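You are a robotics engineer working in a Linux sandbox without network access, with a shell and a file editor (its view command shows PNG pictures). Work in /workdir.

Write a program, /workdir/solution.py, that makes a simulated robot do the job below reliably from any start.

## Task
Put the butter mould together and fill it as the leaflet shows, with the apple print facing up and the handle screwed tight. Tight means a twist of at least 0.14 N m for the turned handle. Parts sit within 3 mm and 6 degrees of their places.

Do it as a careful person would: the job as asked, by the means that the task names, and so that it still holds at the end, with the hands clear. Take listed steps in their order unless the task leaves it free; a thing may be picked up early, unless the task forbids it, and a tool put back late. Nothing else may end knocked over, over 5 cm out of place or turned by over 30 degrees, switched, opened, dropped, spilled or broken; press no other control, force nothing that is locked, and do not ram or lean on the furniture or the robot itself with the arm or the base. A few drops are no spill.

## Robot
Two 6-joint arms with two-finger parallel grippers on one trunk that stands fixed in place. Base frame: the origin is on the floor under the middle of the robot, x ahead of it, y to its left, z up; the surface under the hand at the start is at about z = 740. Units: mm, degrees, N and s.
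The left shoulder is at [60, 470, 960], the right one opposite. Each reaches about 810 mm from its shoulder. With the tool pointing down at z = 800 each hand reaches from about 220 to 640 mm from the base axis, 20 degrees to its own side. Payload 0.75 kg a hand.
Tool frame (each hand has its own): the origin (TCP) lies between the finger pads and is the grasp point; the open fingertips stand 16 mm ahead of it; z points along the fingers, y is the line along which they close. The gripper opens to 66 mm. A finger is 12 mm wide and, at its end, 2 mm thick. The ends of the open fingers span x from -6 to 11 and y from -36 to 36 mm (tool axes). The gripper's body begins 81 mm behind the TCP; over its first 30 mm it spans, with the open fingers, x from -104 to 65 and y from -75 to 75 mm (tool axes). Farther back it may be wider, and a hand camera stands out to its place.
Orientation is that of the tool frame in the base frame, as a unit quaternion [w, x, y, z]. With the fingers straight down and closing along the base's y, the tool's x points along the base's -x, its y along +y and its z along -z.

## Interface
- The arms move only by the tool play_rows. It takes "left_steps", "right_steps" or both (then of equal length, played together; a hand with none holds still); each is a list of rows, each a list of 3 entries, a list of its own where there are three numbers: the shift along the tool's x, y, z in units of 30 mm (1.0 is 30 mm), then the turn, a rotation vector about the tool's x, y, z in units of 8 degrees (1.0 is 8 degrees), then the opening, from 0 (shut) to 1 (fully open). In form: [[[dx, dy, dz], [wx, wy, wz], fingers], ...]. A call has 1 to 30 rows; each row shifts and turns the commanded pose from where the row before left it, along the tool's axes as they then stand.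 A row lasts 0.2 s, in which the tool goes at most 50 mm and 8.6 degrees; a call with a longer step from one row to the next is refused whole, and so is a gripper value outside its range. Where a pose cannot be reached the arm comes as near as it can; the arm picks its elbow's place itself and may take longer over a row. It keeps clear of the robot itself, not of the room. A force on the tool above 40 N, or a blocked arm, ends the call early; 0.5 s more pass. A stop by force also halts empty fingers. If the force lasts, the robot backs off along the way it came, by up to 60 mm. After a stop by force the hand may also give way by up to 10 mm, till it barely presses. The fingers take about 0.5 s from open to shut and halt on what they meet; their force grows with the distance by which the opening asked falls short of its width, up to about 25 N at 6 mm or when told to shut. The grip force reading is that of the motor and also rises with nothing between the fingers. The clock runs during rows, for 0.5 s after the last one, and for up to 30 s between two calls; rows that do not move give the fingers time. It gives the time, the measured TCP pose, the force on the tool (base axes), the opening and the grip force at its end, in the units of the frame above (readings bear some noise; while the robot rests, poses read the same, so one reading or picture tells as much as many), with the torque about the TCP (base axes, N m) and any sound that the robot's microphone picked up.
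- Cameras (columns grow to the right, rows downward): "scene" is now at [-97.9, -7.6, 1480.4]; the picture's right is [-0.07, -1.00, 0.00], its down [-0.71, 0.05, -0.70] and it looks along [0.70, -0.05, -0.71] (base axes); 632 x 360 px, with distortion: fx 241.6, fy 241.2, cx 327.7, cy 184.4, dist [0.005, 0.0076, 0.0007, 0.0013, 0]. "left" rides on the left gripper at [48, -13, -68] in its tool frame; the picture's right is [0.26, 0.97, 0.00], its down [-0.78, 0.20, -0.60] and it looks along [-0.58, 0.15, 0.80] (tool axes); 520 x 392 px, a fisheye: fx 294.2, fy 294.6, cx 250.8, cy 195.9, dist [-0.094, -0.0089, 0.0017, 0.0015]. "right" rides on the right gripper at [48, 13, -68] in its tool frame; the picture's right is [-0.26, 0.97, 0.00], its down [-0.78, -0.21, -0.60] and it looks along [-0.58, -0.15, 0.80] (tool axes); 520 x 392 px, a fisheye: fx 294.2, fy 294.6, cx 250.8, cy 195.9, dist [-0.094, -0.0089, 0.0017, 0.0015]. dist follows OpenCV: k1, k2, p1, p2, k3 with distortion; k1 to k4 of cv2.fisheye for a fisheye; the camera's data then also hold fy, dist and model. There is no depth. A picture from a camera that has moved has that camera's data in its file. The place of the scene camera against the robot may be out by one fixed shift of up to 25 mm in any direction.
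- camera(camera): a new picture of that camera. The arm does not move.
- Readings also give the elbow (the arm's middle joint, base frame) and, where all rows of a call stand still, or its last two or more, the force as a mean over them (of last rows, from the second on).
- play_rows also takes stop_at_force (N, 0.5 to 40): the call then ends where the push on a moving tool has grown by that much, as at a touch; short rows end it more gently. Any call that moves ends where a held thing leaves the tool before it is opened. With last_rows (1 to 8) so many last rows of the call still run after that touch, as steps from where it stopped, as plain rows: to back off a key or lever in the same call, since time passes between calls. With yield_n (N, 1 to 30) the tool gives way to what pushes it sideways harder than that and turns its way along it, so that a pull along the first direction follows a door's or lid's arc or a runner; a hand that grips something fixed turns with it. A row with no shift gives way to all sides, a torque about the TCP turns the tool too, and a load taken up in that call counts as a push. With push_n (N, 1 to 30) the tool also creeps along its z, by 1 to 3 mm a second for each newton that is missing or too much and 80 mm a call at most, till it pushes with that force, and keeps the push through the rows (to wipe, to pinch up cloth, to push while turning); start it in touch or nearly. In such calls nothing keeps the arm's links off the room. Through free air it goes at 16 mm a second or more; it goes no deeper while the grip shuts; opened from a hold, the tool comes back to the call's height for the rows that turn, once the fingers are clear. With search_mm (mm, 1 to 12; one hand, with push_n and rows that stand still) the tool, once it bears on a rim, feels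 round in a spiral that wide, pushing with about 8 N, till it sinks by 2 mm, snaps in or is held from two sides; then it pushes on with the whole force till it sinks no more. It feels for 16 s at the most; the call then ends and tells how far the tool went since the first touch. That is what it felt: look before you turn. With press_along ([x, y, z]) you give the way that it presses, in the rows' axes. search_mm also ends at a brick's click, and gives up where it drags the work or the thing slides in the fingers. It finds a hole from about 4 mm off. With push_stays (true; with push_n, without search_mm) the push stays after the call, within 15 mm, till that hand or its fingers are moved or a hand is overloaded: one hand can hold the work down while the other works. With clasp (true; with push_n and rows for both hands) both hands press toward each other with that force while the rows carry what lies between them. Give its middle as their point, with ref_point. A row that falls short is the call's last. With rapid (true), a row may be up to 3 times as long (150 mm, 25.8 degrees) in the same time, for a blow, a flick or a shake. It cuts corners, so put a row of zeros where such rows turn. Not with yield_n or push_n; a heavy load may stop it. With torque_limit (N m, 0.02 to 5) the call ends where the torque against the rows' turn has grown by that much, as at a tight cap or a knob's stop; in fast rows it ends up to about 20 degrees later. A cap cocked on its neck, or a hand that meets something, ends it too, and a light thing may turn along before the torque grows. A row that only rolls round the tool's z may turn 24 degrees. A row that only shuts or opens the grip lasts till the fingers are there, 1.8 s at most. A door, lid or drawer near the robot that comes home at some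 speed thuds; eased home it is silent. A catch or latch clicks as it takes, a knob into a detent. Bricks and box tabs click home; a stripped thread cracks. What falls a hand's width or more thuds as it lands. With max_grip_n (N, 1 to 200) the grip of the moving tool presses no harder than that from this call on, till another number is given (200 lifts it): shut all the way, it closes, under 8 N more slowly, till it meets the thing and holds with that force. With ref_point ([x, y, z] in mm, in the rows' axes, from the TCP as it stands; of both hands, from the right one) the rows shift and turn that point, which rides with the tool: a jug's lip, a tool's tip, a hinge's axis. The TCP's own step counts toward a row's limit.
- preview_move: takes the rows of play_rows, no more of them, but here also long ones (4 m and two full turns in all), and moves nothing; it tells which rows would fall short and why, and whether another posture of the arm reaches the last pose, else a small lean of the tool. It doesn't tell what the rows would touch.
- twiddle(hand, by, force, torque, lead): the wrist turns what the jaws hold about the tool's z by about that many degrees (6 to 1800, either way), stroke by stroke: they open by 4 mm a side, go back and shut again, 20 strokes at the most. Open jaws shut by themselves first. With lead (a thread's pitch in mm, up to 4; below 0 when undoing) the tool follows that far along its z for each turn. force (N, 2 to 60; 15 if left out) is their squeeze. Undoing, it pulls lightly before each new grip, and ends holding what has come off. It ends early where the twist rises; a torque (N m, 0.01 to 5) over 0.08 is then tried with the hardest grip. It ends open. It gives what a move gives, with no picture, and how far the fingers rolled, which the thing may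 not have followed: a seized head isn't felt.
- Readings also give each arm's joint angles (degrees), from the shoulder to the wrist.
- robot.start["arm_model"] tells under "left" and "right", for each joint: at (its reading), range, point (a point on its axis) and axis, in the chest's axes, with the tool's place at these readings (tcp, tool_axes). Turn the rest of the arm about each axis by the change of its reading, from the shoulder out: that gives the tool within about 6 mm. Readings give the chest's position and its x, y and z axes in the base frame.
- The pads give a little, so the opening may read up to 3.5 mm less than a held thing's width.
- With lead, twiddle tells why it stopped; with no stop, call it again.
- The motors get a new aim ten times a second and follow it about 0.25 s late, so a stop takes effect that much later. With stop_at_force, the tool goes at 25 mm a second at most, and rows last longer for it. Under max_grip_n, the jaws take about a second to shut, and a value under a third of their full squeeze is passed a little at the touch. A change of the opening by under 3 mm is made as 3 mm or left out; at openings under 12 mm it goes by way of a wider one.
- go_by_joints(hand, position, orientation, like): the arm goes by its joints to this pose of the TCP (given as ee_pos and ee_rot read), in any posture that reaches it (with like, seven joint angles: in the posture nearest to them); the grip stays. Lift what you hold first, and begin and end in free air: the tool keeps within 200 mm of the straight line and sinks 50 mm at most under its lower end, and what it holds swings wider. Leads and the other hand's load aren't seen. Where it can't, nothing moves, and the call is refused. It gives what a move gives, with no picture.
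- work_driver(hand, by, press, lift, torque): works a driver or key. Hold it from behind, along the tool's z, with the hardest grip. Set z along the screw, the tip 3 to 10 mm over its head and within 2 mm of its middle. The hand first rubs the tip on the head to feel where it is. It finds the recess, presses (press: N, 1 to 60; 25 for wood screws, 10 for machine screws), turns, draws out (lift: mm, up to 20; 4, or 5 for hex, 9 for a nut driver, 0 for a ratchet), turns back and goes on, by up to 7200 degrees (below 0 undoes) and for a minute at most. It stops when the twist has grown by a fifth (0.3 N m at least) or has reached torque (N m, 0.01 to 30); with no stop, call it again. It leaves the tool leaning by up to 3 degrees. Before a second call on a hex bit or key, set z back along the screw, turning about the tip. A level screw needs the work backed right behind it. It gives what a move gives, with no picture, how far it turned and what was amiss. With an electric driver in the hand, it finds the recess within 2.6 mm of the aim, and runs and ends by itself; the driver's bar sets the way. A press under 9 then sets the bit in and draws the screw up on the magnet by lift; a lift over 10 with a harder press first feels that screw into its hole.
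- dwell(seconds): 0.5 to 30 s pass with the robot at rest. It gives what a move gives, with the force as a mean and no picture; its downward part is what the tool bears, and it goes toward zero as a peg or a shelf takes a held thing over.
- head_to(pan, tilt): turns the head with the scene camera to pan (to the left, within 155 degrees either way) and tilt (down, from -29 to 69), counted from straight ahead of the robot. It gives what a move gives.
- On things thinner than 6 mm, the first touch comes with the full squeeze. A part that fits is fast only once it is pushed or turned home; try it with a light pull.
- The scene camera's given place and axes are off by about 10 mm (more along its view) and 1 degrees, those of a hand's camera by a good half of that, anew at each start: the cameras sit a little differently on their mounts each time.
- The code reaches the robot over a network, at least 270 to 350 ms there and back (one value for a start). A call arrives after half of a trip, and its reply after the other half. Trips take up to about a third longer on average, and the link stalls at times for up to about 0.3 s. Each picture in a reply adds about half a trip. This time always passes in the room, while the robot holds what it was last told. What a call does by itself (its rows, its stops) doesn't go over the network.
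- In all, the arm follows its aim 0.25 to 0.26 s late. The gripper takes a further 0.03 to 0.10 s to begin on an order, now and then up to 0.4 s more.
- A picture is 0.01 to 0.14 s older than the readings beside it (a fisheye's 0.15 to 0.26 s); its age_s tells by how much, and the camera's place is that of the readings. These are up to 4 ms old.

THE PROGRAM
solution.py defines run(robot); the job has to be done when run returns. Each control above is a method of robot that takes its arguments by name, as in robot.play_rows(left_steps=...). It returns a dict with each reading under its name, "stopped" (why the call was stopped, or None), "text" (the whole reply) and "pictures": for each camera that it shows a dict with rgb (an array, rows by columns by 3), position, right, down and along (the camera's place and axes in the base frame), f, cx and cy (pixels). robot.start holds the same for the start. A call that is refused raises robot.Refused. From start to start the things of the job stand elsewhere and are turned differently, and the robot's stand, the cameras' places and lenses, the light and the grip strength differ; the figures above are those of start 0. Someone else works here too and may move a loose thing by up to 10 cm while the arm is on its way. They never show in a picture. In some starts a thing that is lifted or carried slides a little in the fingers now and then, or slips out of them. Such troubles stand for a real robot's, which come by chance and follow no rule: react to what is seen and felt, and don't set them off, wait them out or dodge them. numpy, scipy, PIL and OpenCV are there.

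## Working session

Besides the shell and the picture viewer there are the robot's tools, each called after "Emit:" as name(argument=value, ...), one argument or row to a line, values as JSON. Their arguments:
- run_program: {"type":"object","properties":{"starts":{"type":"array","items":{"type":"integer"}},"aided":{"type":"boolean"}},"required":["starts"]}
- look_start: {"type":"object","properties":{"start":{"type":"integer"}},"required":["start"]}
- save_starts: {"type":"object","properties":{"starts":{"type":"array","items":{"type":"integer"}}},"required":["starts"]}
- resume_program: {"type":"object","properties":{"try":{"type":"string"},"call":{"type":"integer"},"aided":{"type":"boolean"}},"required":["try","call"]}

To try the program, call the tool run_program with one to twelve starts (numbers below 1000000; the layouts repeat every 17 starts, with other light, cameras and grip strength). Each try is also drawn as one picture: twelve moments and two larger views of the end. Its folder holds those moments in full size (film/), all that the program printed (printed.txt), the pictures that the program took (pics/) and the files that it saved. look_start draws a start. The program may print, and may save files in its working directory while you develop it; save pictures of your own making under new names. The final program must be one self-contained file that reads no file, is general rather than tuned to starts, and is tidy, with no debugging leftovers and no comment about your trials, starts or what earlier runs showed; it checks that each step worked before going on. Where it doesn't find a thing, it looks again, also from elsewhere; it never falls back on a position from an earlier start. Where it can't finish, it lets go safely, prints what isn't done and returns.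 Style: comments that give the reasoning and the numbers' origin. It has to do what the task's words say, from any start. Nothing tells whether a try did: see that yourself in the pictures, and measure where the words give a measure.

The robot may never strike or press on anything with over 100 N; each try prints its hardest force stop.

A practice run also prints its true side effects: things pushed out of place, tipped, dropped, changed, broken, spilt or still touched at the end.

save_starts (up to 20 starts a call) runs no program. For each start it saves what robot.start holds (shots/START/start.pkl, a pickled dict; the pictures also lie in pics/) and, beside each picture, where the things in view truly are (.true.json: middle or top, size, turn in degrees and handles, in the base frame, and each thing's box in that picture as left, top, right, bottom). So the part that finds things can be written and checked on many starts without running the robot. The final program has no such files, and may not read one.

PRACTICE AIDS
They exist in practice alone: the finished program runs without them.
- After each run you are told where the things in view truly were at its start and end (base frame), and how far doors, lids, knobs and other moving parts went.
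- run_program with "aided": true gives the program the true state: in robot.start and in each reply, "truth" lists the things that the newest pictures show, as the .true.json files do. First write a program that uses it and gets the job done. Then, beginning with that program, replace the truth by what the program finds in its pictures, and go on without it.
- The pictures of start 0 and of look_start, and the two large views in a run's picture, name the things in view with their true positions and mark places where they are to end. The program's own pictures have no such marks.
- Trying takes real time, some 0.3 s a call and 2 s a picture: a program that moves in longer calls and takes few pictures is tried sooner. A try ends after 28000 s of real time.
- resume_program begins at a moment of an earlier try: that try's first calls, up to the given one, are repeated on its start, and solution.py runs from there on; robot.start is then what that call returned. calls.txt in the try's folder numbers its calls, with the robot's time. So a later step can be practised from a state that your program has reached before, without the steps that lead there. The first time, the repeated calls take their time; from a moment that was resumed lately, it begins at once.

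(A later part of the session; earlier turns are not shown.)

```bash
cd /workdir && cat src/h_job.py | head -290
```

```text
# ----------------------------------------------------------- seeing the table

def hand_pose(x, y, z, azimuth=0.0, lean=0.0):
    return shift(x, y, z) @ turn(z=azimuth) @ turn(y=-lean) @ DOWN


# Views (x, y, z, azimuth, lean) that cover the left half of the table from different sides.
SURVEY = np.array([(330, 380, 980, 0, 0), (290, 130, 980, 0, 0), (330, 200, 960, -50, 10), (490, 160, 970, 0, 0),
                   (480, 330, 960, -70, 0), (530, 400, 970, -10, 0), (400, 200, 970, 70, 0)])
PARKED = (260, 640, 1000, 40, 0)

# The leaflet's steps. Each kind's seats on the base: their places along it and their height; how far above
# its seat a part first meets others; and about how far above it the fingers let go. They do not fit between
# the walls and the butter or the pressing board, and an end held further down would lever the sides over.
# The handle's seat is where its thread begins.
Fit = collections.namedtuple("Fit", "places height entry drop")
FITS = {
    "print": Fit([0], 24, 9, 0),
    "side": Fit([0], 14.3, 22, 0),
    "end": Fit([-56.9, 56.9], 24.7, 66, 16),
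    "clamp": Fit([-74.35, 74.35], 66.5, 24, 0),
    "butter": Fit([0], 36, 54, 30),
    "press": Fit([0], 80, 10.5, 8),
    "handle": Fit([0], 100, 10.5, 0),
}
SHUT_IN_BY = {"print": "side", "side": "clamp", "end": "clamp", "butter": "press", "press": "handle"}
RIM = 90.5  # height of the walls


class Bench:
    """Both arms, and what they know of the table. One arm works at a time; the other one is parked."""

    def __init__(self, robot):
        self.robot, self.world = robot, World()
        self.arms = [Arm(self.world, robot, side) for side in ("left", "right")]
        self.mould = guises("base", 1)[0]  # what to look for when the base is lost

    @property
    def base(self):
        return self.bodies("base")[0]

    def bodies(self, kind):
        return [b for b in self.world.bodies if b.kind == kind]

    def fitted(self, kind):
        return [b for b in self.bodies(kind) if b.parent in self.bodies("base")]

    def missing(self):
        return [kind for kind, count in COUNTS.items() if len(self.bodies(kind)) < count]

    def seats(self, kind):
        """The poses that a kind of part may take, in the base's axes: for each place both ways round."""
        fit, sides = FITS[kind], sorted(self.fitted("side"), key=lambda b: b.local[1, 3])
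        if kind == "side":
            return np.array([turn(z=a) @ shift(y=-35.8, z=fit.height) for a in (0, 0, 180, 180)])
        seats = [shift(x, 0, fit.height) for x in fit.places]
        if kind == "handle":
            seats = [b.local @ shift(z=fit.height - FITS["press"].height) for b in self.fitted("press")] or seats
        elif len(sides) == 2 and kind != "print":
            # The sides have a millimetre of play, and their grooves and notches with them.
            near, far = (b.local @ shift(z=0 if b.lean else 70) for b in sides)
            pairs = [(apply(near, (x, 0, 0)), apply(far, (-x, 0, 0))) for x in fit.places]
            seats = [shift(*(a + b)[:2] / 2, fit.height) @ turn(z=(heading(b - a) - 90) * (len(pairs) > 1)) for a, b in pairs]
        return np.array([seat @ turn(z=a) for seat in seats for a in (0, 180)])

    def seat_of(self, body):
        """The number of the place that the body is seated in, or None. The fits themselves bound it sideways."""
        slack = {"side": [5, 5, 2.8, 12, 5, 6], "handle": [5, 5, 7, 8, 8, 360]}.get(body.kind, [5, 5, 2.8, 5, 5, 6])
        for k, seat in enumerate(self.seats(body.kind) if body.parent is self.base else ()):
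            off = unstep(inv(seat) @ body.local)
            off[2] = max(off[2], -off[2] - 6)  # nothing can lie under its seat; that is the picture's error
            if (off * np.where(np.arange(6) == 2, 1, np.sign(off)) < slack).all():
                return k // 2

    def open_seats(self, kind):
        filled = [self.seat_of(body) for body in self.bodies(kind)]
        return [k for k in range(2 * COUNTS[kind]) if k // 2 not in filled]

    def nearest_arm(self, point):
        return self.arms[int(point[1] < 0)]

    def mirrored(self, arm, x, y, z, azimuth, lean):
        """The joints for a pose given for the left arm."""
        k = np.sign(SHOULDER[arm.side][1])
        return within_reach(arm, hand_pose(x, k * y, z, k * azimuth, lean), 0)

    def park(self, arm):
        if not arm.parked:
            arm.travel(self.mirrored(arm, *PARKED))
            arm.parked = True

    def go(self, arm, q):
        self.park(arm.other)
        arm.parked = False
        arm.travel(q)

    def leans(self, body):
        """The leans that a body may have; a clamp keeps the sides upright."""
        holder = getattr(body.parent, "kind", None)
        return (0,) if holder == "base" and (body.kind != "side" or self.fitted("clamp")) else LEANS.get(holder, (0,))

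    def locate(self, picture, body, plays=(0, 3, 10), enough=0.75):
        """Matches a body, allowing for a lean, for a nudge to it or to what it stands in, and for an arm that
        reads worse than usual. Returns how well it fitted."""
        def suppose(guess):
            play, lean = guess
            picture.arm.tool.loosen(min(play, 3) * np.array([1, 1, 1, 0.15, 0.15, 0.15]))
            body.root().loosen(play * ON_TABLE * [1, 1, 1, 1, 1, 0.7], axes=pose(None, body.root().middle()))
            if body.parent:
                body.loosen(min(play, 2) * np.array([0.5, 0.5, 0.3, 1.5, 1.5, 0.5]))
            elif body.kind == "handle":  # lying, it can tip by 11 degrees from its knob onto its foot
                body.loosen([0, 0, 0, 0, min(2 * play, 7), 0], axes=body.pose() @ shift(-16.7, 0, 22.4))
            if len(leans) > 1:
                loose = np.array([0.1, 0.2, 0, 0.7, 0, 0.1] if body.kind == "side" else [0.2, 0.1, 0, 0, 0.7, 0.1])
                body.loosen(loose * (1 if lean == body.lean or body.parent.kind == "base" else 3))
            body.set_lean(lean)

        leans = self.leans(body)
        guesses = {(play, lean): 0.05 * (k + (lean != body.lean)) for k, play in enumerate(plays) for lean in leans}
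        share = self.world.follow(picture, body, suppose, guesses, enough)
        body.lean = max(leans, key=lambda lean: (body.pose() @ inv(body.tilt(lean)))[2, 2])  # the fit may have undone the guess
        return share

    def observe(self, picture, skip=()):
        """Corrects all that a picture shows. Returns how well each body fitted (None: not in view)."""
        near = [b for b in self.world.bodies if b not in skip and (b.kind == "base" or len(self.leans(b)) > 1)]
        # Slid along its length, the base still shows its long edges in their places, but fits under 0.68.
        seen = {b: self.locate(picture, b, enough=0.68) if b.kind == "base" else self.locate(picture, b, [0], 0.85)
                for b in near if self.world.in_view(picture, b)}
        return {**seen, **self.world.observe(picture, [*skip, *seen])}

    def look(self, arm):
        picture = arm.picture()
        return picture, self.observe(picture)

    def views_of(self, arm, point, distances):
        """Looks at a point from straight ahead, from the left and from the right."""
        for distance, swing in zip(distances, (0, 60, -60)):
            self.go(arm, viewpoint(arm, point, distance, swing))
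            yield self.look(arm)

    def scene_picture(self):
        for arm in self.arms:
            self.park(arm)
        data = self.robot.camera(camera="scene")["pictures"]["scene"]
        if self.world.scene_camera is None:
            U, _, V = np.linalg.svd(np.c_[data["right"], data["down"], data["along"]])
            self.world.scene_camera = Frame(self.world, None, pose(U @ V, data["position"]), [15, 15, 18, 0.8, 0.8, 0.8])
        picture = Picture(data, white_balance(data["rgb"]))
        self.world.mask_robot(picture)
        return picture

    def calibrate(self):
        """Each hand camera learns its place from its fingers' outlines, and each arm its offsets from the base,
        which is large and easy to find. Returns the pictures of the base."""
        self.arms[0].call("head_to", pan=0, tilt=48)
        hints = [T[0][:3, 3] for T in proposals(self.world, [self.scene_picture()], self.mould, True, 3)]
        hints += [np.array([x, y, TABLE]) for x, y in ((450, 0), (400, 220), (400, -220))]
        pictures = []
        for arm in self.arms:
            self.go(arm, self.mirrored(arm, *SURVEY[0]))
            for width in (30, 66):
                arm.set_opening(width)
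                picture, fingers = arm.picture(mask=False), Fingers(arm.width)
                self.world.match(picture, arm.tool, lambda T: Sighting(picture, fingers, T))
            while not self.bodies("base"):
                if not hints:
                    raise Trouble("the base is not to be found")
                self.go(arm, viewpoint(arm, hints[0], 340))
                find(self.world, [arm.picture()], self.mould, hints.pop(0))
            pictures += [picture for picture, _ in self.views_of(arm, self.base.middle(), (340, 260, 260))]
        return pictures

    def take_stock(self, looks, pictures=(), near=None):
        """Forgets the things that the looks did not show in their places, and searches the pictures for all that lacks."""
        world, tally = self.world, collections.Counter()
        pictures = [*pictures, *(picture for picture, _ in looks)]
        for _, seen in looks:
            for body, share in seen.items():
                if share is not None and (near is None or np.linalg.norm(body.middle() - near) < 200):
                    # In the mould wood shows poorly on wood, so there one sighting outweighs several misses.
                    tally[body] += -1 if not share else 3 if body.parent and body.parent.kind == "base" else 1
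        for body in sorted(world.bodies, key=lambda b: b.parent is not None):
            members = body.group()[1:] or [body] if "rack" in body.kind else body.group()
            shut_in = body in self.fitted(body.kind) and any(tally[b] > 0 for b in self.fitted(SHUT_IN_BY.get(body.kind)))
            if body in world.bodies and not shut_in and sum(tally[b] for b in members) < (-1 if body.parent else 0):
                note("LOST", body.kind)
                self.forget(body.root() if "rack" in body.root().kind else body)  # a rack is found best with its boards
        with world.reviewing():
            map_table(world, pictures)
            for kind in COUNTS:
                while len(self.bodies(kind)) < COUNTS[kind] and self.search(kind, pictures, near):
                    pass
            if not self.bodies("slate"):
                find(world, pictures, guises("slate", 1)[0], near)
            map_table(world, pictures)

    def forget(self, body):
        if body.kind == "base":
            self.mould = [(b.kind, inv(body.pose()) @ b.pose()) for b in body.group()]
        elif body.kind in FITS:
            self.world.lost[body.kind] = body.pose()
        self.world.bodies = [b for b in self.world.bodies if not b.rides_on(body)]

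    def search(self, kind, pictures, near):
        """Looks for a part in its rack, on the table and in the mould. Returns whether it was found."""
        world = self.world
        if kind == "base" or not self.bodies("base"):
            return kind == "base" and find(world, pictures, self.mould, near)
        rack, slots = RACK_SLOTS.get(kind, (None, ()))
        due = all(not self.open_seats(earlier) for earlier in list(FITS)[:list(FITS).index(kind)])
        groups = guises(kind, 0 if self.bodies(rack) else COUNTS[kind] - len(self.bodies(kind)))
        found = (any(find_in(world, pictures, kind, holder, T, lean) for holder in self.bodies(rack) for lean in LEANS[rack] for T in slots)
                 or any(find(world, pictures, group, near) for group in groups)
                 or due and world.handled[kind] and
                 any(find_in(world, pictures, kind, self.base, T) for T in self.seats(kind)[self.open_seats(kind)[::2]]))
        body = world.bodies[-1]
        if found and body.parent is None and body.kind in world.lost:  # it may have fallen into its seat
            body.attach(self.base)
            if self.seat_of(body) is None:
                body.attach(None)
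        return found

    def survey(self, pictures=()):
        """Looks over the whole table, and again from shifted places as long as something lacks."""
        for offset in ((0, 0, 0, 0, 0), (-40, 50, -30, 25, 10), (30, -40, -40, -25, 15)):
            looks = []
            for arm in sorted(self.arms, key=lambda arm: arm.parked):
                for view in SURVEY + offset:
                    self.go(arm, self.mirrored(arm, *view))
                    looks.append(self.look(arm))
            scene = self.scene_picture()
            for base in self.bodies("base"):
                self.world.see(scene, base)
            self.take_stock(looks, [scene, *pictures])
            if not self.missing():
                return
            pictures = []
        raise Trouble("not to be found: " + ", ".join(self.missing()))


# ---------------------------------------------------------------- single acts

class Hands(Bench):
    """Picking up, setting down, sliding, fitting and screwing. Each act raises Trouble unless it is seen or felt to work."""

    def confirm(self, arm, body):
        """Takes a picture, which has to show the body about where it is expected."""
        picture, was = arm.picture(), inv(arm.pose()) @ body.pose()
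        share = self.locate(picture, body)
        note("confirm", body.kind, share, unstep(inv(was) @ inv(arm.pose()) @ body.pose()))
        self.observe(picture, [body])
        if not share:
            raise Trouble(f"the {body.kind} is not where it was")

    def check_hold(self, arm):
        """Measures how the part sits in the fingers, between which it may have slid or swung."""
        def suppose(slid):
            arm.held.local = shift(slid or 0) @ arm.held.local
            arm.held.loosen([0.7, 0.1, 0.7, 0.2, 0.9, 0.2] if slid is None else [2.5, 0.1, 6, 0.2, 4, 0.2], axes=arm.pose())

        def doubt():
            # A part slides out of the fingers; only a push takes it deeper, and by a few millimetres.
            return max(-(arm.held.local @ inv(was))[2, 3] - 3, 0) / 50

        was = arm.held.local
        if arm.width < arm.grip.width - 5:
            raise Trouble(f"the {arm.held.kind} has slipped out")
        # Few edges tell a board's place along its length, so each stretch of it is searched by itself.
        picture, guesses = arm.picture(), {None: 0, **{slid: 0.03 + abs(slid) / 600 for slid in range(-12, 13, 4)}}
        share = self.world.follow(picture, arm.held, suppose, guesses, 0.93, doubt)
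        note("hold", share, unstep(inv(arm.held.local @ arm.grip.after)))
        if not share:
            raise Trouble(f"the {arm.held.kind} is not seen in the hand")
        return picture

    def reach_for(self, arm, body, grip):
        """Brings the open fingers down round a part, steering by the hand's camera."""
        def above(height):
            T = body.upright() @ grip.before
            up = unit([0, 0, 1] - T[2, 1] * T[:3, 1])  # along the pads, should the part lie tilted
            return shift(*height * up) @ T

        def miss():
            return (arm.pose() - above(0))[:3, 3]

        top = apply(body.pose(), body.shape.points)[:, 2].max() - apply(above(0), (3.5, 0, 16))[2]
        arm.opening = grip.gape(body)
        self.go(arm, arm.joints_for(above(max(APPROACH, top + 15))))
        if body.kind == "handle" and body.parent is None:
```

```bash
cd /workdir && cat src/h_job.py | tail -n +291
```

```text
            body.loosen([3, 3, 0, 0, 0, 3], axes=pose(None, body.middle()))  # it rolls
        self.confirm(arm, body)
        hover, landed = top + 9, np.clip(grip.depth - 3, 5, 12)
        for _ in range(4):
            if reach_cost(arm, above(0)) > 5:
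                raise Trouble(f"the {body.kind} has moved out of reach")
            arm.opening = grip.gape(body)
            arm.settle(above(hover))
            self.confirm(arm, body)
            if np.linalg.norm((arm.pose() - above(hover))[:2, 3]) > 4.5 or arm.opening < grip.gape(body):
                continue  # it has moved or tipped
            arm.line(above(0), 3)
            # A hand that stays high may have landed on the part, and correcting would only press on it.
            # If the next picture shows the part in its place again, it is the arm that lags.
            if miss()[2] < landed and np.linalg.norm(miss() * [1, 1, 0.5]) > 1.5:
                arm.settle(above(0), 1.5, 3)
            note("at grip", unstep(inv(above(0)) @ arm.pose()))
            if miss()[2] < 3.5 and np.linalg.norm(miss()) < 6:
                return
            landed = 12
        raise Trouble(f"the fingers do not get down to the {body.kind}")

    def ease_shut(self, arm, body, grip):
        """Narrows the fingers step by step, so that they turn a board square and upright without flinging it."""
        for width in np.arange(grip.width + 1, arm.opening - 3, 4)[::-1]:
            arm.set_opening(width)
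        body.set_lean(0)

    def shut_on(self, arm, body, grip):
        if grip.skew or body.lean:
            self.ease_shut(arm, body, grip)
        arm.set_opening(0, max_grip_n=5.5 if body.kind == "butter" else 200)  # butter dents from 7 N on
        note("gripped", arm.width, arm.reply[arm.side + "_gripper_force"])
        if not -4 < arm.width - grip.width < 3:
            raise Trouble(f"the {body.kind} is not square between the fingers")

    def pick(self, arm, body, grip):
        self.reach_for(arm, body, grip)
        self.shut_on(arm, body, grip)
        # The pads square the part up and centre it; along them it stays where it was. Its rack turns with it.
        support, was = body.root(), body.pose()
        body.attach(arm.tool)
        body.local = step(unstep(body.local @ grip.before) * [1, 0, 1, 0, 1, 0]) @ inv(grip.after)
        body.loosen(np.array([1.0, 0.5, 1.0, 1.0, 1.5, 1.0]) * (2 if grip.skew else 1), [1, 0, 1, 0, 1, 0], arm.pose())
        arm.held, arm.grip = body, grip
        self.world.handled[body.kind] += 1
        if support is not body:
            support.set_pose(was @ turn(z=0.9 * grip.skew) @ inv(was) @ support.pose())
            support.loosen((1.5 + abs(grip.skew) / 4) * ON_TABLE)
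        arm.settle(shift(z=30) @ arm.pose(), 3.0, 4)  # the base's weight alone pulls the arm down by 25 mm
        self.check_hold(arm)

    def withdraw(self, arm):
        """Opens the fingers a little and takes them straight up."""
        held, arm.held = arm.width, None
        if arm.opening < held + 5:
            arm.set_opening(held + 11)
            if arm.width < arm.opening - 4:
                # The fingers press on walls from within and would lift them: they go up barely open.
                note("WEDGED", held, arm.width)
                arm.set_opening(held + 1.5)
        arm.rise(APPROACH)

    def set_down(self, arm, goal):
        """Stands the held part on the table."""
        def above(height):
            return shift(z=height) @ goal @ inv(body.local)

        body = arm.held
        self.go(arm, arm.joints_for(above(25)))
        with contextlib.suppress(Trouble):  # seen or not, it has to be put down
            self.check_hold(arm)
        arm.settle(above(8), 2.0)
        arm.line(above(-3), 2)
        if body.pose()[2, 3] > goal[2, 3] + 2:
            arm.line(above(-7), 2)
        note("set down", unstep(inv(goal) @ body.pose()))
        body.attach(None)
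        body.set_pose(shift(*(body.pose() - goal)[:2, 3]) @ goal)
        body.loosen(2.5 * ON_TABLE, [1, 1, 0, 0, 0, 1], pose(None, body.middle()))
        self.withdraw(arm)
        self.confirm(arm, body)

    def carry(self, arm, body, grip, goal):
        self.pick(arm, body, grip)
        self.set_down(arm, goal)

    def slide(self, arm, body, grip, goal):
        """Slides a thing, and the rack that it may stand in, along the table."""
        self.reach_for(arm, body, grip)
        if grip.width:
            self.shut_on(arm, body, grip)
        start, end = (shift(z=0 if grip.width else -7) @ T for T in (arm.pose(), goal @ grip.after))
        arm.line(start)
        arm.line(end, 3, start)
        root = body.root()
        root.set_pose(goal @ inv(body.pose()) @ root.pose())
        root.loosen(4 * ON_TABLE, axes=pose(None, root.middle()))
        self.withdraw(arm)
        self.confirm(arm, body)

    def check_mould(self, arm):
        """Measures the held part and the mould under it in one picture."""
        def shares():
            seen = self.observe(picture, [arm.held])
            note("mould", [(b.kind, round(float(seen[b]), 2)) for b in self.base.group() if seen.get(b) is not None])
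            return {body: seen[body] > 0 for body in self.base.group() if seen.get(body) is not None}

        picture = self.check_hold(arm)
        found = shares()
        if 2 * sum(found.values()) < len(found):
            any(self.locate(picture, body) for body in found)
            found = shares()
            if 3 * sum(found.values()) < len(found):
                raise Trouble("the mould is not as it was")

    def shaken(self):
        """After a push the mould may have slid a little, and its parts within their play."""
        self.base.loosen(0.7 * ON_TABLE)
        for part in self.base.group()[1:]:
            part.loosen([0.3, 0.3, 0.05, 0.3, 0.1, 0.1])

    def lower_into(self, arm, seat):
        """Lowers the held part into its seat (a function that gives its pose), or as near to it as the fingers can go."""
        def above(height, aside=0.0):
            return shift(z=height) @ seat() @ shift(aside) @ inv(body.local)

        def miss():
            return unstep(inv(seat()) @ body.pose())

        body, entry, aside = arm.held, FITS[arm.held.kind].entry, 0.0
        self.go(arm, arm.joints_for(above(entry + 25)))
        for next_aside in (0, 1.2, -1.2, 0):
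            self.check_mould(arm)
            note("wait", miss())
            for height, within in [(entry + 11, 1.2)] + [(entry + 5, 0.9)] * 3:
                arm.settle(above(height, aside), within)
                self.check_mould(arm)
                note("hover", miss())
                if within < 1 and (np.abs(miss() - [aside, 0, height, 0, 0, 0]) < [1.5, 1.5, 3.5, 3, 2, 2]).all():
                    break
            tips = apply(inv(self.base.pose()) @ above(0), np.array(Fingers(arm.width).corners)[:, 0])[..., 2].min()
            drop = max(RIM + 2.5 - tips, 0) if body.kind in ("butter", "press") else FITS[body.kind].drop
            # An end that just misses the grooves spreads the sides; swayed along them, it lets them fall back onto it.
            sways = [0, 1.3, -1.3] if body.kind == "end" else []
            # The shake leaves the hand within 3 mm of its command, at full stretch 6; more, and the part bears on a rim.
            lag = 4.5 + 3 * arm.stretch(arm.q)
            while height > drop and miss()[2] < height + lag:
                height = max(height - (9 if sways or height > entry else 12), drop - 1)
                arm.line(above(height, sways.pop(0) if sways else aside * (height > entry - 10 or body.kind == "side")), 2)
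                note("down", height, miss(), np.array(arm.reply[arm.side + "_force"]))
            if 2.5 < miss()[2] - drop < lag - 1:
                arm.line(above(2 * drop - 1 - miss()[2]), 2)
                note("lag", miss())
            if miss()[2] > 4.5 and body.kind in ("print", "side"):
                arm.feel_in(8, 4)  # only the base is firm enough to be felt over
            self.shaken()
            self.check_mould(arm)
            note("end", miss())
            # The walls leave the butter 3 mm of play each way, so they do not centre it.
            for _ in range(4 * (body.kind == "butter")):
                if miss()[2] < entry - 3 and np.linalg.norm(miss()[:2]) > 0.9:
                    arm.settle(above(drop), 0.9, 3)
                    self.check_mould(arm)
                    note("centred", miss())
            if miss()[2] < drop + 3.8 and (np.abs(miss()[:2]) < 5).all():
                return
            note("AGAIN", body.kind, miss())
            # A side that has tipped came down with one end on the slot's rim: it has to go toward the other.
            aside = aside + 1.8 * np.sign(miss()[4]) if body.kind == "side" and abs(miss()[4]) > 1.5 else next_aside
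            arm.rise(max(entry + 15 - miss()[2], 10))
        raise Trouble(f"the {body.kind} does not go in")

    def fit(self, arm, number):
        """Puts the held part into the seat of that number."""
        def seat():
            return self.base.pose() @ self.seats(body.kind)[number]

        body = arm.held
        self.lower_into(arm, seat)
        # Let go, the part settles somewhere between where it was held and its seat.
        resting = seat() @ step(unstep(inv(seat()) @ body.pose()) * [0.5, 0.5, 0, 0, 0, 0.5])
        body.attach(self.base)
        body.set_pose(resting)
        body.loosen(np.zeros(6), 0)
        self.withdraw(arm)
        picture = arm.picture()
        self.observe(picture, [body])
        share = self.world.follow(picture, body, lambda play: body.loosen(play * np.array([0.7, 0.7, 1, 0.8, 0.8, 0.7])),
                                  {1.2: 0, 4: 0.08, 9: 0.16}, 0.75)
        note("seated", body.kind, share, unstep(inv(seat()) @ body.pose()), [b.lean for b in self.fitted("side")])
        if not share or self.seat_of(body) is None:
            raise Trouble(f"the {body.kind} is not seen in its seat")
        # It lies on its seat, which is known better than a picture from above can tell.
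        body.set_pose(seat() @ step(unstep(inv(seat()) @ body.pose()) * [1, 1, 0.3, 0.3, 0.3, 1]))
        body.loosen([0, 0, 0.2, 0.2, 0.2, 0], [1, 1, 0.3, 0.3, 0.3, 1])

    def straighten(self, side):
        """Stands a leaning side upright by narrowing the fingers round its top."""
        _, arm, grip, _ = best_transfer(self.world, side, pinches(76, 20, 0, 12, (0, -20, 20)), side.upright())
        note("STRAIGHTEN", arm and arm.side)
        if not arm:
            raise Trouble("a leaning side is out of reach")
        self.reach_for(arm, side, grip)
        self.ease_shut(arm, side, grip)
        self.shaken()
        self.withdraw(arm)
        self.look(arm)

    def screw(self, handle):
        """Turns the handle on by one stroke of the wrist. Returns whether it is tight.

        The thread takes three turns. The twist reads up to 0.1 N m of friction, so 0.3 leaves a margin over the
        0.14 asked for. A weak grip slips before that; a twist that stays over 0.24 then still holds 0.14.
        """
        def cost(arm, grip):
            T = handle.pose() @ grip.before
            return reach_cost(arm, T @ turn(z=150)) + abs(arm.joints_for(T)[5] + 150) / 10 + 0.5 * arm.parked

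        arm, grip = min(itertools.product(self.arms, SCREWING_GRIPS), key=lambda option: cost(*option))
        self.reach_for(arm, handle, grip)
        self.shut_on(arm, handle, grip)
        tight, start = False, arm.q[5]
        while not tight and arm.q[5] < 145 and arm.roll(160 - arm.q[5], 8, torque_limit=0.1):
            twists = []
            while len(twists) < 8 and max(twists, default=0) < 0.3 and arm.q[5] < 168:
                arm.roll(2, 1)
                twists.append(arm.twist())
            note("twist", arm.q[5], np.array(twists) * 100)
            tight = len(twists) > 1 and np.mean(twists[-2:]) > 0.24
        # The thread's pitch is 1.5 mm.
        handle.local = handle.local @ shift(z=-1.5 * (arm.q[5] - start) / 360)
        handle.loosen([0.5, 0.5, 0.5, 0.5, 0.5, 0])
        self.shaken()
        self.withdraw(arm)
        self.confirm(arm, handle)
        note("stroke", arm.side, start, tight, unstep(inv(self.seats("handle")[0]) @ handle.local))
        return tight
```

```bash
cd /workdir && cat src/i_steps.py
```

```text
# ------------------------------------------------------------------- the job

EASY = 3.0  # a transfer that costs less than this is made at once


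def sparing_rack(body, grips):
    """The grips that leave the rack in which a board stands within 22 degrees of how it stood at first."""
    rack = body.root()
    turned = unstep(inv(rack.home) @ rack.pose())[5]
    return [g for g in grips if "rack" not in rack.kind or not g.skew or abs(turned + g.skew) < 22]


class Job(Hands):
    """Decides what to do next from what is on the table now, so that it can go on after any mishap."""

    def __init__(self, robot):
        super().__init__(robot)
        self.site, self.tight, self.strokes = None, False, 0

    def off_site(self, body, poses):
        """The poses at which a body leaves room round the mould, where it stands or is to stand."""
        with supposing(self.base, self.base.pose() if self.site is None else self.site):
            return poses[gaps(body, poses, [self.base]) > 60]

    def spots(self, body, worth):
        """Free places on the table for a body, and what each costs; worth(poses) is the cost of going on from there."""
        level = np.array([flat(x, y, yaw) for x in range(260, 580, 30) for y in range(-450, 451, 30) for yaw in range(0, 360, 30)])
        found = []
        for poses in (level @ T for T in stances(body)):
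            poses = self.off_site(body, poses[np.linalg.norm(poses[:, :3] - body.pose()[:3], axis=1) @ [40, 40, 40, 1] > 35])
            room = gaps(body, poses, self.world.bodies, self.world.free)
            poses, room = poses[room > 30], room[room > 30]
            cost = worth(poses) + np.linalg.norm(poses[:, :3, 3] - body.middle(), axis=1) / 300
            cost += (poses[:, 2, 2] < 0.97) * ramp(room, 150, 30)  # to turn it upright, the hand comes in low
            best = np.argsort(cost)[:300]
            found.append((poses[best], cost[best]))
        return [np.concatenate(column) for column in zip(*found)]

    def slides(self, root):
        """Poses to which a thing can be slid without meeting others. A rack stays within 42 mm and 24 degrees of its home."""
        start, rack = root.pose(), "rack" in root.kind
        middle = root.middle()
        poses = np.array([shift(*middle) @ turn(z=way) @ shift(far) @ turn(z=spin - way) @ shift(*-middle) @ start
                          for far in ((10, 25, 40) if rack else (25, 50, 80, 120)) for way in range(0, 360, 30)
                          for spin in ((0, -12, 12, -23, 23) if rack else (0, -20, 20, -40, 40))])
        if rack:
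            moved = np.array([unstep(inv(root.home) @ T) for T in poses])
            poses = poses[(np.linalg.norm(moved[:, :2], axis=1) < 42) & (np.abs(moved[:, 5]) < 24)]
        elif self.site is not None and root is not self.base:
            poses = self.off_site(root, poses)
        ways = np.array([between(start, T, 4) for T in poses]).reshape(-1, 4, 4)
        room = gaps(root, np.vstack([[start], ways]), self.world.bodies, self.world.free)
        return poses[room[1:].reshape(-1, 4).min(1) >= np.clip(room[0], CELL - 1, 10)]

    def bring_nearer(self, body, grips, goals, rise, direct):
        """Carries or slides a part to where it is easier to take, if that beats the direct cost. Returns whether it did."""
        def worth(poses):
            # Where it is still out of reach, nearer is better.
            far = np.min([np.linalg.norm(poses[:, :3, 3] - shoulder, axis=1) for shoulder in SHOULDER.values()], 0)
            onward = onward_cost(self.arms, grips, poses, goals, rise)
            if (poses[:, 2, 2] < 0.97).any():
                upright = np.array([flat(400, y, yaw) for y in (-250, 250) for yaw in range(0, 360, 60)])
                onward = np.where(poses[:, 2, 2] > 0.97, onward, 3 + onward_cost(self.arms, TURNING_GRIPS[body.kind], poses, upright))
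            return 1 + np.minimum(onward, 15 + np.maximum(far - 500, 0) / 8)

        def gainful(poses):
            # A move that gains nothing in reach is a last resort, for a part that is hemmed in or in the way.
            cost, stuck = worth(poses), direct == np.inf and now <= 16 and self.world.handled[body.kind] < 6
            return cost + np.where(cost < min(direct, now - 0.7), 0, 3 if stuck else np.inf)

        root, options, now = body.root(), [], worth(body.upright()[None])[0]
        if root is body or root is self.base:
            spots, cost = self.spots(body, gainful)
            holds = GRIPS[body.kind] + (TURNING_GRIPS[body.kind] if body.tumbled() else [])
            options.append((best_transfer(self.world, body, holds, spots, cost), self.carry, body, spots))
        if root is body or "rack" in root.kind:
            slides = self.slides(root) @ inv(root.pose())
            cost = gainful(slides @ body.upright()) + (2 if root is body and root is not self.base else 0)
            for member in root.group()[root is not body:]:
                poses = slides @ member.upright()
                options.append((best_transfer(self.world, member, SLIDING_GRIPS[member.kind], poses, cost), self.slide, member, poses))
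        (cost, arm, grip, k), act, member, poses = min(options, key=lambda option: option[0][0])
        note("nearer", body.kind, direct, cost, act.__name__, arm and (arm.side, unstep(inv(member.pose()) @ poses[k]), grip.skew))
        if cost >= 1.3 * direct:
            return False
        act(arm, member, grip, poses[k])
        return True

    def prepare_site(self):
        """Gets the base to where both arms work well on it, with room round it. Returns whether anything was to do."""
        base = self.base
        if self.site is not None and np.linalg.norm((base.pose() - self.site)[:3, 3]) < 12 and abs(base.pose()[:3, 0] @ self.site[:3, 0]) > 0.99:
            if gaps(base, base.pose()[None], self.world.bodies)[0] > 8:
                return False
        sites = np.array([base.pose()] + [flat(x, y, yaw) for x in range(300, 400, 20) for y in range(-60, 61, 20)
                                          for yaw in range(0, 180, 15)])
        cost = 1.5 * (np.arange(len(sites)) > 0)
        for kind, fit in FITS.items():
            grips = [g for g in (SCREWING_GRIPS if kind == "handle" else GRIPS[kind]) if g.cost < 1]
            after, price = np.array([g.after for g in grips]), np.array([g.cost for g in grips])
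            arms = {self.nearest_arm(b.middle()) for b in self.bodies(kind)}
            for arm, seat in itertools.product(arms, self.seats(kind)[::2]):
                cost += (price + reach_cost(arm, sites[:, None] @ seat @ after, fit.entry + 25)).min(1) / (2 * len(arms))
        # The print board goes on first; the other parts have to be picked up beside the standing walls.
        movable = [b for b in self.world.bodies if b.kind in FITS and b.parent is None]
        near = np.array([gaps(base, sites, [b]) < (12 if b.kind == "print" else 35) for b in movable])
        fixed = gaps(base, sites, [b for b in self.world.bodies if b not in movable], self.world.free) < 10
        fixed[0] = False
        k = np.argmin(cost + 1.5 * near.sum(0) + 1000 * fixed)
        self.site = sites[k]
        note("site", k, unstep(sites[k])[[0, 1, 5]], cost[k], [b.kind for b, n in zip(movable, near[:, k]) if n])
        for body in itertools.compress(movable, near[:, k]):
            grips = SCREWING_GRIPS if body.kind == "handle" else GRIPS[body.kind]
            if self.bring_nearer(body, grips, self.site @ self.seats(body.kind), FITS[body.kind].entry + 25, np.inf):
                return True
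            raise Trouble(f"the {body.kind} cannot be cleared away")
        if k == 0:
            return False
        goals = np.array([self.site, self.site @ turn(z=180)])
        cost, arm, grip, k = best_transfer(self.world, base, GRIPS["base"], goals)
        if cost > 4 and self.bring_nearer(base, GRIPS["base"], goals, APPROACH, cost):
            return True
        if not arm:
            raise Trouble("the base is out of reach")
        self.carry(arm, base, grip, goals[k])
        return True

    def deliver(self, kind):
        """Fits one more part of a kind, or does what has to come first."""
        fit, numbers = FITS[kind], self.open_seats(kind)
        grips, rise = SCREWING_GRIPS if kind == "handle" else GRIPS[kind], fit.entry + 25 - fit.drop
        goals = self.base.pose() @ self.seats(kind)[numbers] @ shift(z=fit.drop)
        plans = [(best_transfer(self.world, b, sparing_rack(b, grips), goals, 0, rise), b)
                 for b in self.bodies(kind) if self.seat_of(b) is None]
        # The harder board comes first, while the other one can still serve to slide their rack by.
        for (cost, arm, grip, k), body in sorted(plans, key=lambda plan: -plan[0][0]):
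            note("plan", kind, cost, arm and (arm.side, unstep(grip.after), grip.skew))
            if cost > EASY and self.bring_nearer(body, grips, goals, rise, cost):
                return
            if arm:
                self.pick(arm, body, grip)
                return self.fit(arm, numbers[k])
        raise Trouble(f"the {kind} is out of reach")

    def advance(self):
        """Does the next thing that is to be done. Returns False when nothing is left."""
        if len(self.base.group()) == 1 and self.prepare_site():
            return True
        self.site = None
        leaning_sides = [b for b in self.fitted("side") if b.lean]
        due = [kind for kind in FITS if self.open_seats(kind)]
        if leaning_sides and not self.fitted("clamp"):
            self.straighten(leaning_sides[0])
        elif due:
            self.tight, self.strokes = False, 0
            self.deliver(due[0])
        elif not self.tight:
            self.strokes += 1
            if self.strokes > 8:
                raise Trouble("the handle does not get tight")
            self.tight = self.screw(self.bodies("handle")[0])
        else:
            return not self.inspect()
        return True

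    def inspect(self):
        """Looks the finished mould over from three sides. Returns whether all parts are in their seats."""
        arm = min(self.arms, key=lambda arm: arm.parked)
        self.take_stock(list(self.views_of(arm, self.base.middle() + [0, 0, 50], (230, 230, 230))))
        note("inspect", [(b.kind, unstep(b.local).round(1).tolist()[:3]) for b in self.base.group()[1:]])
        if self.missing():
            raise Trouble("gone from the mould: " + ", ".join(self.missing()))
        return not any(self.open_seats(kind) for kind in FITS)

    def free_hand(self):
        """Stands what the working hand still holds on a free spot, or lets go of what it is on."""
        arm = min(self.arms, key=lambda arm: arm.parked)
        body = arm.held
        if body and arm.width > arm.grip.width - 5:
            spots, cost = self.spots(body, lambda poses: reach_cost(arm, poses @ inv(body.local), APPROACH, arm.grip.bend))
            cost += [3 * crowding(self.world, goal @ inv(body.local), arm.width + 11, [body]) for goal in spots]
            if np.isfinite(cost).any():
                arm.rise(np.clip(TABLE + 125 - body.pose()[2, 3], 0, 90))
                return self.set_down(arm, spots[cost.argmin()])
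        if body:
            self.forget(body)
        self.withdraw(arm)

    def recover(self):
        """After a mishap: frees the hand, then looks where things are now."""
        arm = min(self.arms, key=lambda arm: arm.parked)
        place, held = np.r_[arm.pose()[:2, 3], TABLE + 20], arm.held
        place[2] += 50 * any(np.linalg.norm((b.middle() - place)[:2]) < 90 for b in self.fitted("side"))
        self.free_hand()
        arm.opening = 66.0
        looks = list(self.views_of(arm, place, (300, 260, 260)))
        if held and held not in self.world.bodies:
            # A fallen part is looked for first, lest what it covers be taken for gone.
            with self.world.reviewing():
                found = self.search(held.kind, [picture for picture, _ in looks], place)
            looks = list(self.views_of(arm, self.world.bodies[-1].middle() if found else place, (230, 230, 230) if found else (380,) * 3))
        self.take_stock(looks, near=place)
        if self.missing():
            self.survey()

    def work(self):
        """Does the job, going on after mishaps; a dozen of them, or a part that cannot be found, end it."""
        self.survey(self.calibrate())
        mishaps, upset = 0, False
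        for _ in range(70):
            try:
                if upset:
                    self.recover()
                upset = False
                checkpoint(self)
                if not self.advance():
                    return
            except (Trouble, self.robot.Refused) as trouble:
                note("TROUBLE", trouble)
                mishaps, upset = mishaps + 1, True
                if mishaps == 12 or str(trouble).startswith("not to be found"):
                    raise
        raise Trouble("too many steps")

    def undone(self):
        if not self.bodies("base"):
            return ["all of it"]
        return [f"the {kind} is not in place" for kind in FITS if self.open_seats(kind)] + ["the handle is not tight"] * (not self.tight)


def run(robot):
    job = Job(robot)
    try:
        job.work()
        print("The mould is put together and filled, and its handle is tight.")
    except (Trouble, robot.Refused) as trouble:
        print(f"Stopped: {trouble}. Not done: {'; '.join(job.undone())}.")
        with contextlib.suppress(Trouble, robot.Refused):
            job.free_hand()
    for arm in job.arms:
        with contextlib.suppress(Trouble, robot.Refused):
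            job.park(arm)
```

```bash
cd /workdir && cat dev/ed.py && cat dev/kin.py | head -80 && cat dev/n.sh && cat dev/ov.py
```

```text
import os
def _p(path): return '/workdir/'+path if os.path.exists('/workdir/'+path) else f'/workdir/src/{path}.py'
def sub(path,a,b,n=1):
    path=_p(path);s=open(path).read();assert s.count(a)>=1,(path,a);open(path,'w').write(s.replace(a,b,n))
def between(path,a,b,new):
    "replace from the start of a up to the start of b"
    path=_p(path);s=open(path).read();i=s.index(a);j=s.index(b,i) if b else len(s);open(path,'w').write(s[:i]+new+s[j:])
"offline kinematic rehearsal of the plans on the true layouts (no pictures, ideal arms)"
from dbg import *
import sol
class KRobot:
    def __init__(s):
        s.T={k:hand_pose(330,y,1030) for k,y in(('left',150),('right',-235))};s.w={'left':66,'right':66};s.rows=0;s.start={**s.reply(),'pictures':{k:{'rgb':np.full((9,9,3),99)} for k in s.T}}
    def reply(s):
        r={'stopped':None}
        for k,T in s.T.items():
            q=solve_joints(k,T);q=q-Arm.friction(Arm,q[None])[1][0];M=chain(k,q)[0];x,y,z,w=Rotation.from_matrix(M[:3,:3]).as_quat()
            r.update({k+'_ee_pos':M[:3,3],k+'_ee_rot':[w,x,y,z],k+'_gripper_width':s.w[k],k+'_force':[0,0,0],k+'_gripper_force':0})
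        return r
    def play_rows(s,**kw):
        for k in s.T:
            for d,w,o in kw.get(k+'_steps',[]):
                s.T[k]=s.T[k]@step(np.r_[np.array(d)*30,np.array(w)*8]);s.w[k]=max(o*66,s.hold);s.rows+=1
        return s.reply()
    hold=0
class KJob(Job):
    def confirm(s,*a): pass
    def check_hold(s,arm): return {}
    def check_mould(s,arm): return {}
    def reach_for(s,arm,body,grip):
        s.robot.hold=0;Job.reach_for(s,arm,body,grip);s.robot.hold=grip.width
    def screw(s,h): return True
    def inspect(s): return True
    def fit(s,arm,number):
        seat=lambda:s.base.pose()@s.seats(body.kind)[number]
        body=arm.held;f=FITS[body.kind];s.lower_into(arm,seat);body.attach(s.base);body.set_pose(seat());s.withdraw(arm)
def mk(s):
    J=KJob(KRobot());W=J.world;T=truths(s)
    for t in T:
        if 'rack' not in t['name']: Body(W,KIND[t['name']],None,truepose(t),np.zeros(6))
    for kind,(name,slots) in RACK_SLOTS.items():
        a,b=J.bodies(kind);U=a.pose()@inv(slots[0])
        if np.linalg.norm((U@slots[1]-b.pose())[:3,3])>10: U=a.pose()@turn(z=180)@inv(slots[0])
        r=Body(W,name,None,U,np.zeros(6));a.attach(r);b.attach(r)
    W.free=(GRID[...,0]>212)&(GRID[...,0]<790)&(abs(GRID[...,1])<600)
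    W.relief=np.minimum(1.7*CELL*cv2.distanceTransform(((GRID[...,0]>680)&(abs(GRID[...,1]+50)<215)).astype(np.uint8),cv2.DIST_L2,3),200)
    return J
if __name__=='__main__':
    verbose='v' in sys.argv
    def note(*a):
        if a[0]=='site' and a[1] or a[0]=='nearer' and a[3]<1.3*a[2] or a[0]=='plan' and 2<a[2]<99 or verbose and a[0] in('site','nearer','plan'): print('  ',*[sol._f(x) for x in a])
    sol.note=note
    for s in [int(a) for a in sys.argv[1:] if a!='v'] or range(17):
        J=mk(s);t0=time.time();print('layout',s)
        try:
            for n in range(25):
                if not J.advance(): break
            print('   done' if n<24 else '   LOOP',n,'acts',J.robot.rows,'rows',round(time.time()-t0),'s')
        except Trouble as e: print('   TROUBLE',e)
# notes of a run between two call numbers, without the routine lines
awk -v a=$2 -v b=$3 '{n=substr($1,2)+0} n>=a && n<=b' /workdir/runs/$1*/notes.txt | grep -vE "${4:- (hold|mould) }" | cut -c1-${5:-120}
"overlays at given calls, replayed from the checkpoint before each: ov.py RUN calls [zoom] [new]"
import sys,re;sys.path.insert(0,'/workdir/dev')
from replay import *
def from_ck(run,ck,stop,patch=None,own=True,quiet=False,L=None):
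    d=glob.glob(f'/workdir/runs/{run}*')[0];L=L or load(run)
    src=open(d+'/solution.py' if own else '/workdir/solution.py').read()
    G={};exec(compile(src,'solution.py','exec'),G)
    off=int(re.search(r"RESUME='.*ck(\d+)",open(d+'/solution.py').read()+"RESUME='ck0")[1])
    G['RESUME']=f'{d}/ck{ck}.pkl' if ck else None;F=Fake(L[ck-off:],stop-ck);G['F']=F
    G['Recorder'].dump=lambda s:None
    if quiet: G['note']=lambda *a:None
    P0=G['Picture'].__init__;G['PICS']={}
    def pinit(s,*a,**k): P0(s,*a,**k);s.index=F.i+ck-1;G['PICS']={**dict(list(G['PICS'].items())[-3:]),s.index:s}
    G['Picture'].__init__=pinit
    if patch: patch(G)
    try: G['run'](F)
    except Done: pass
    return G
def cks(run): return sorted(int(p.split('ck')[-1][:-4]) for p in glob.glob(glob.glob(f'/workdir/runs/{run}*')[0]+'/ck*.pkl'))
if __name__=='__main__':
    run=sys.argv[1];want=[int(a) for a in sys.argv[2].split(',')];z=float(sys.argv[3]) if len(sys.argv)>3 else 1.2;ims=[];L=load(run)
    def patch(G):
        def draw(w):
            if G['PICS']:
                p=G['PICS'][max(G['PICS'])]
                if p.index in mine and not hasattr(p,'done'):
                    p.done=1;im=overlay(w,p,z,mask=False);cv2.putText(im,str(p.index),(5,20),0,.6,(0,255,255),2);ims.append(im)
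        p0=G['Arm'].call;G['Arm'].call=lambda s,*a,**k:(draw(s.world),p0(s,*a,**k))[1]
    groups={}
    for w in want: groups.setdefault(max([0]+[c for c in cks(run) if c<w]),[]).append(w)
    for ck,mine in groups.items(): from_ck(run,ck,max(mine)+2,patch,'new' not in sys.argv,'v' not in sys.argv,L)
    montage(ims,min(len(ims),2 if z>0.9 else 3))
```

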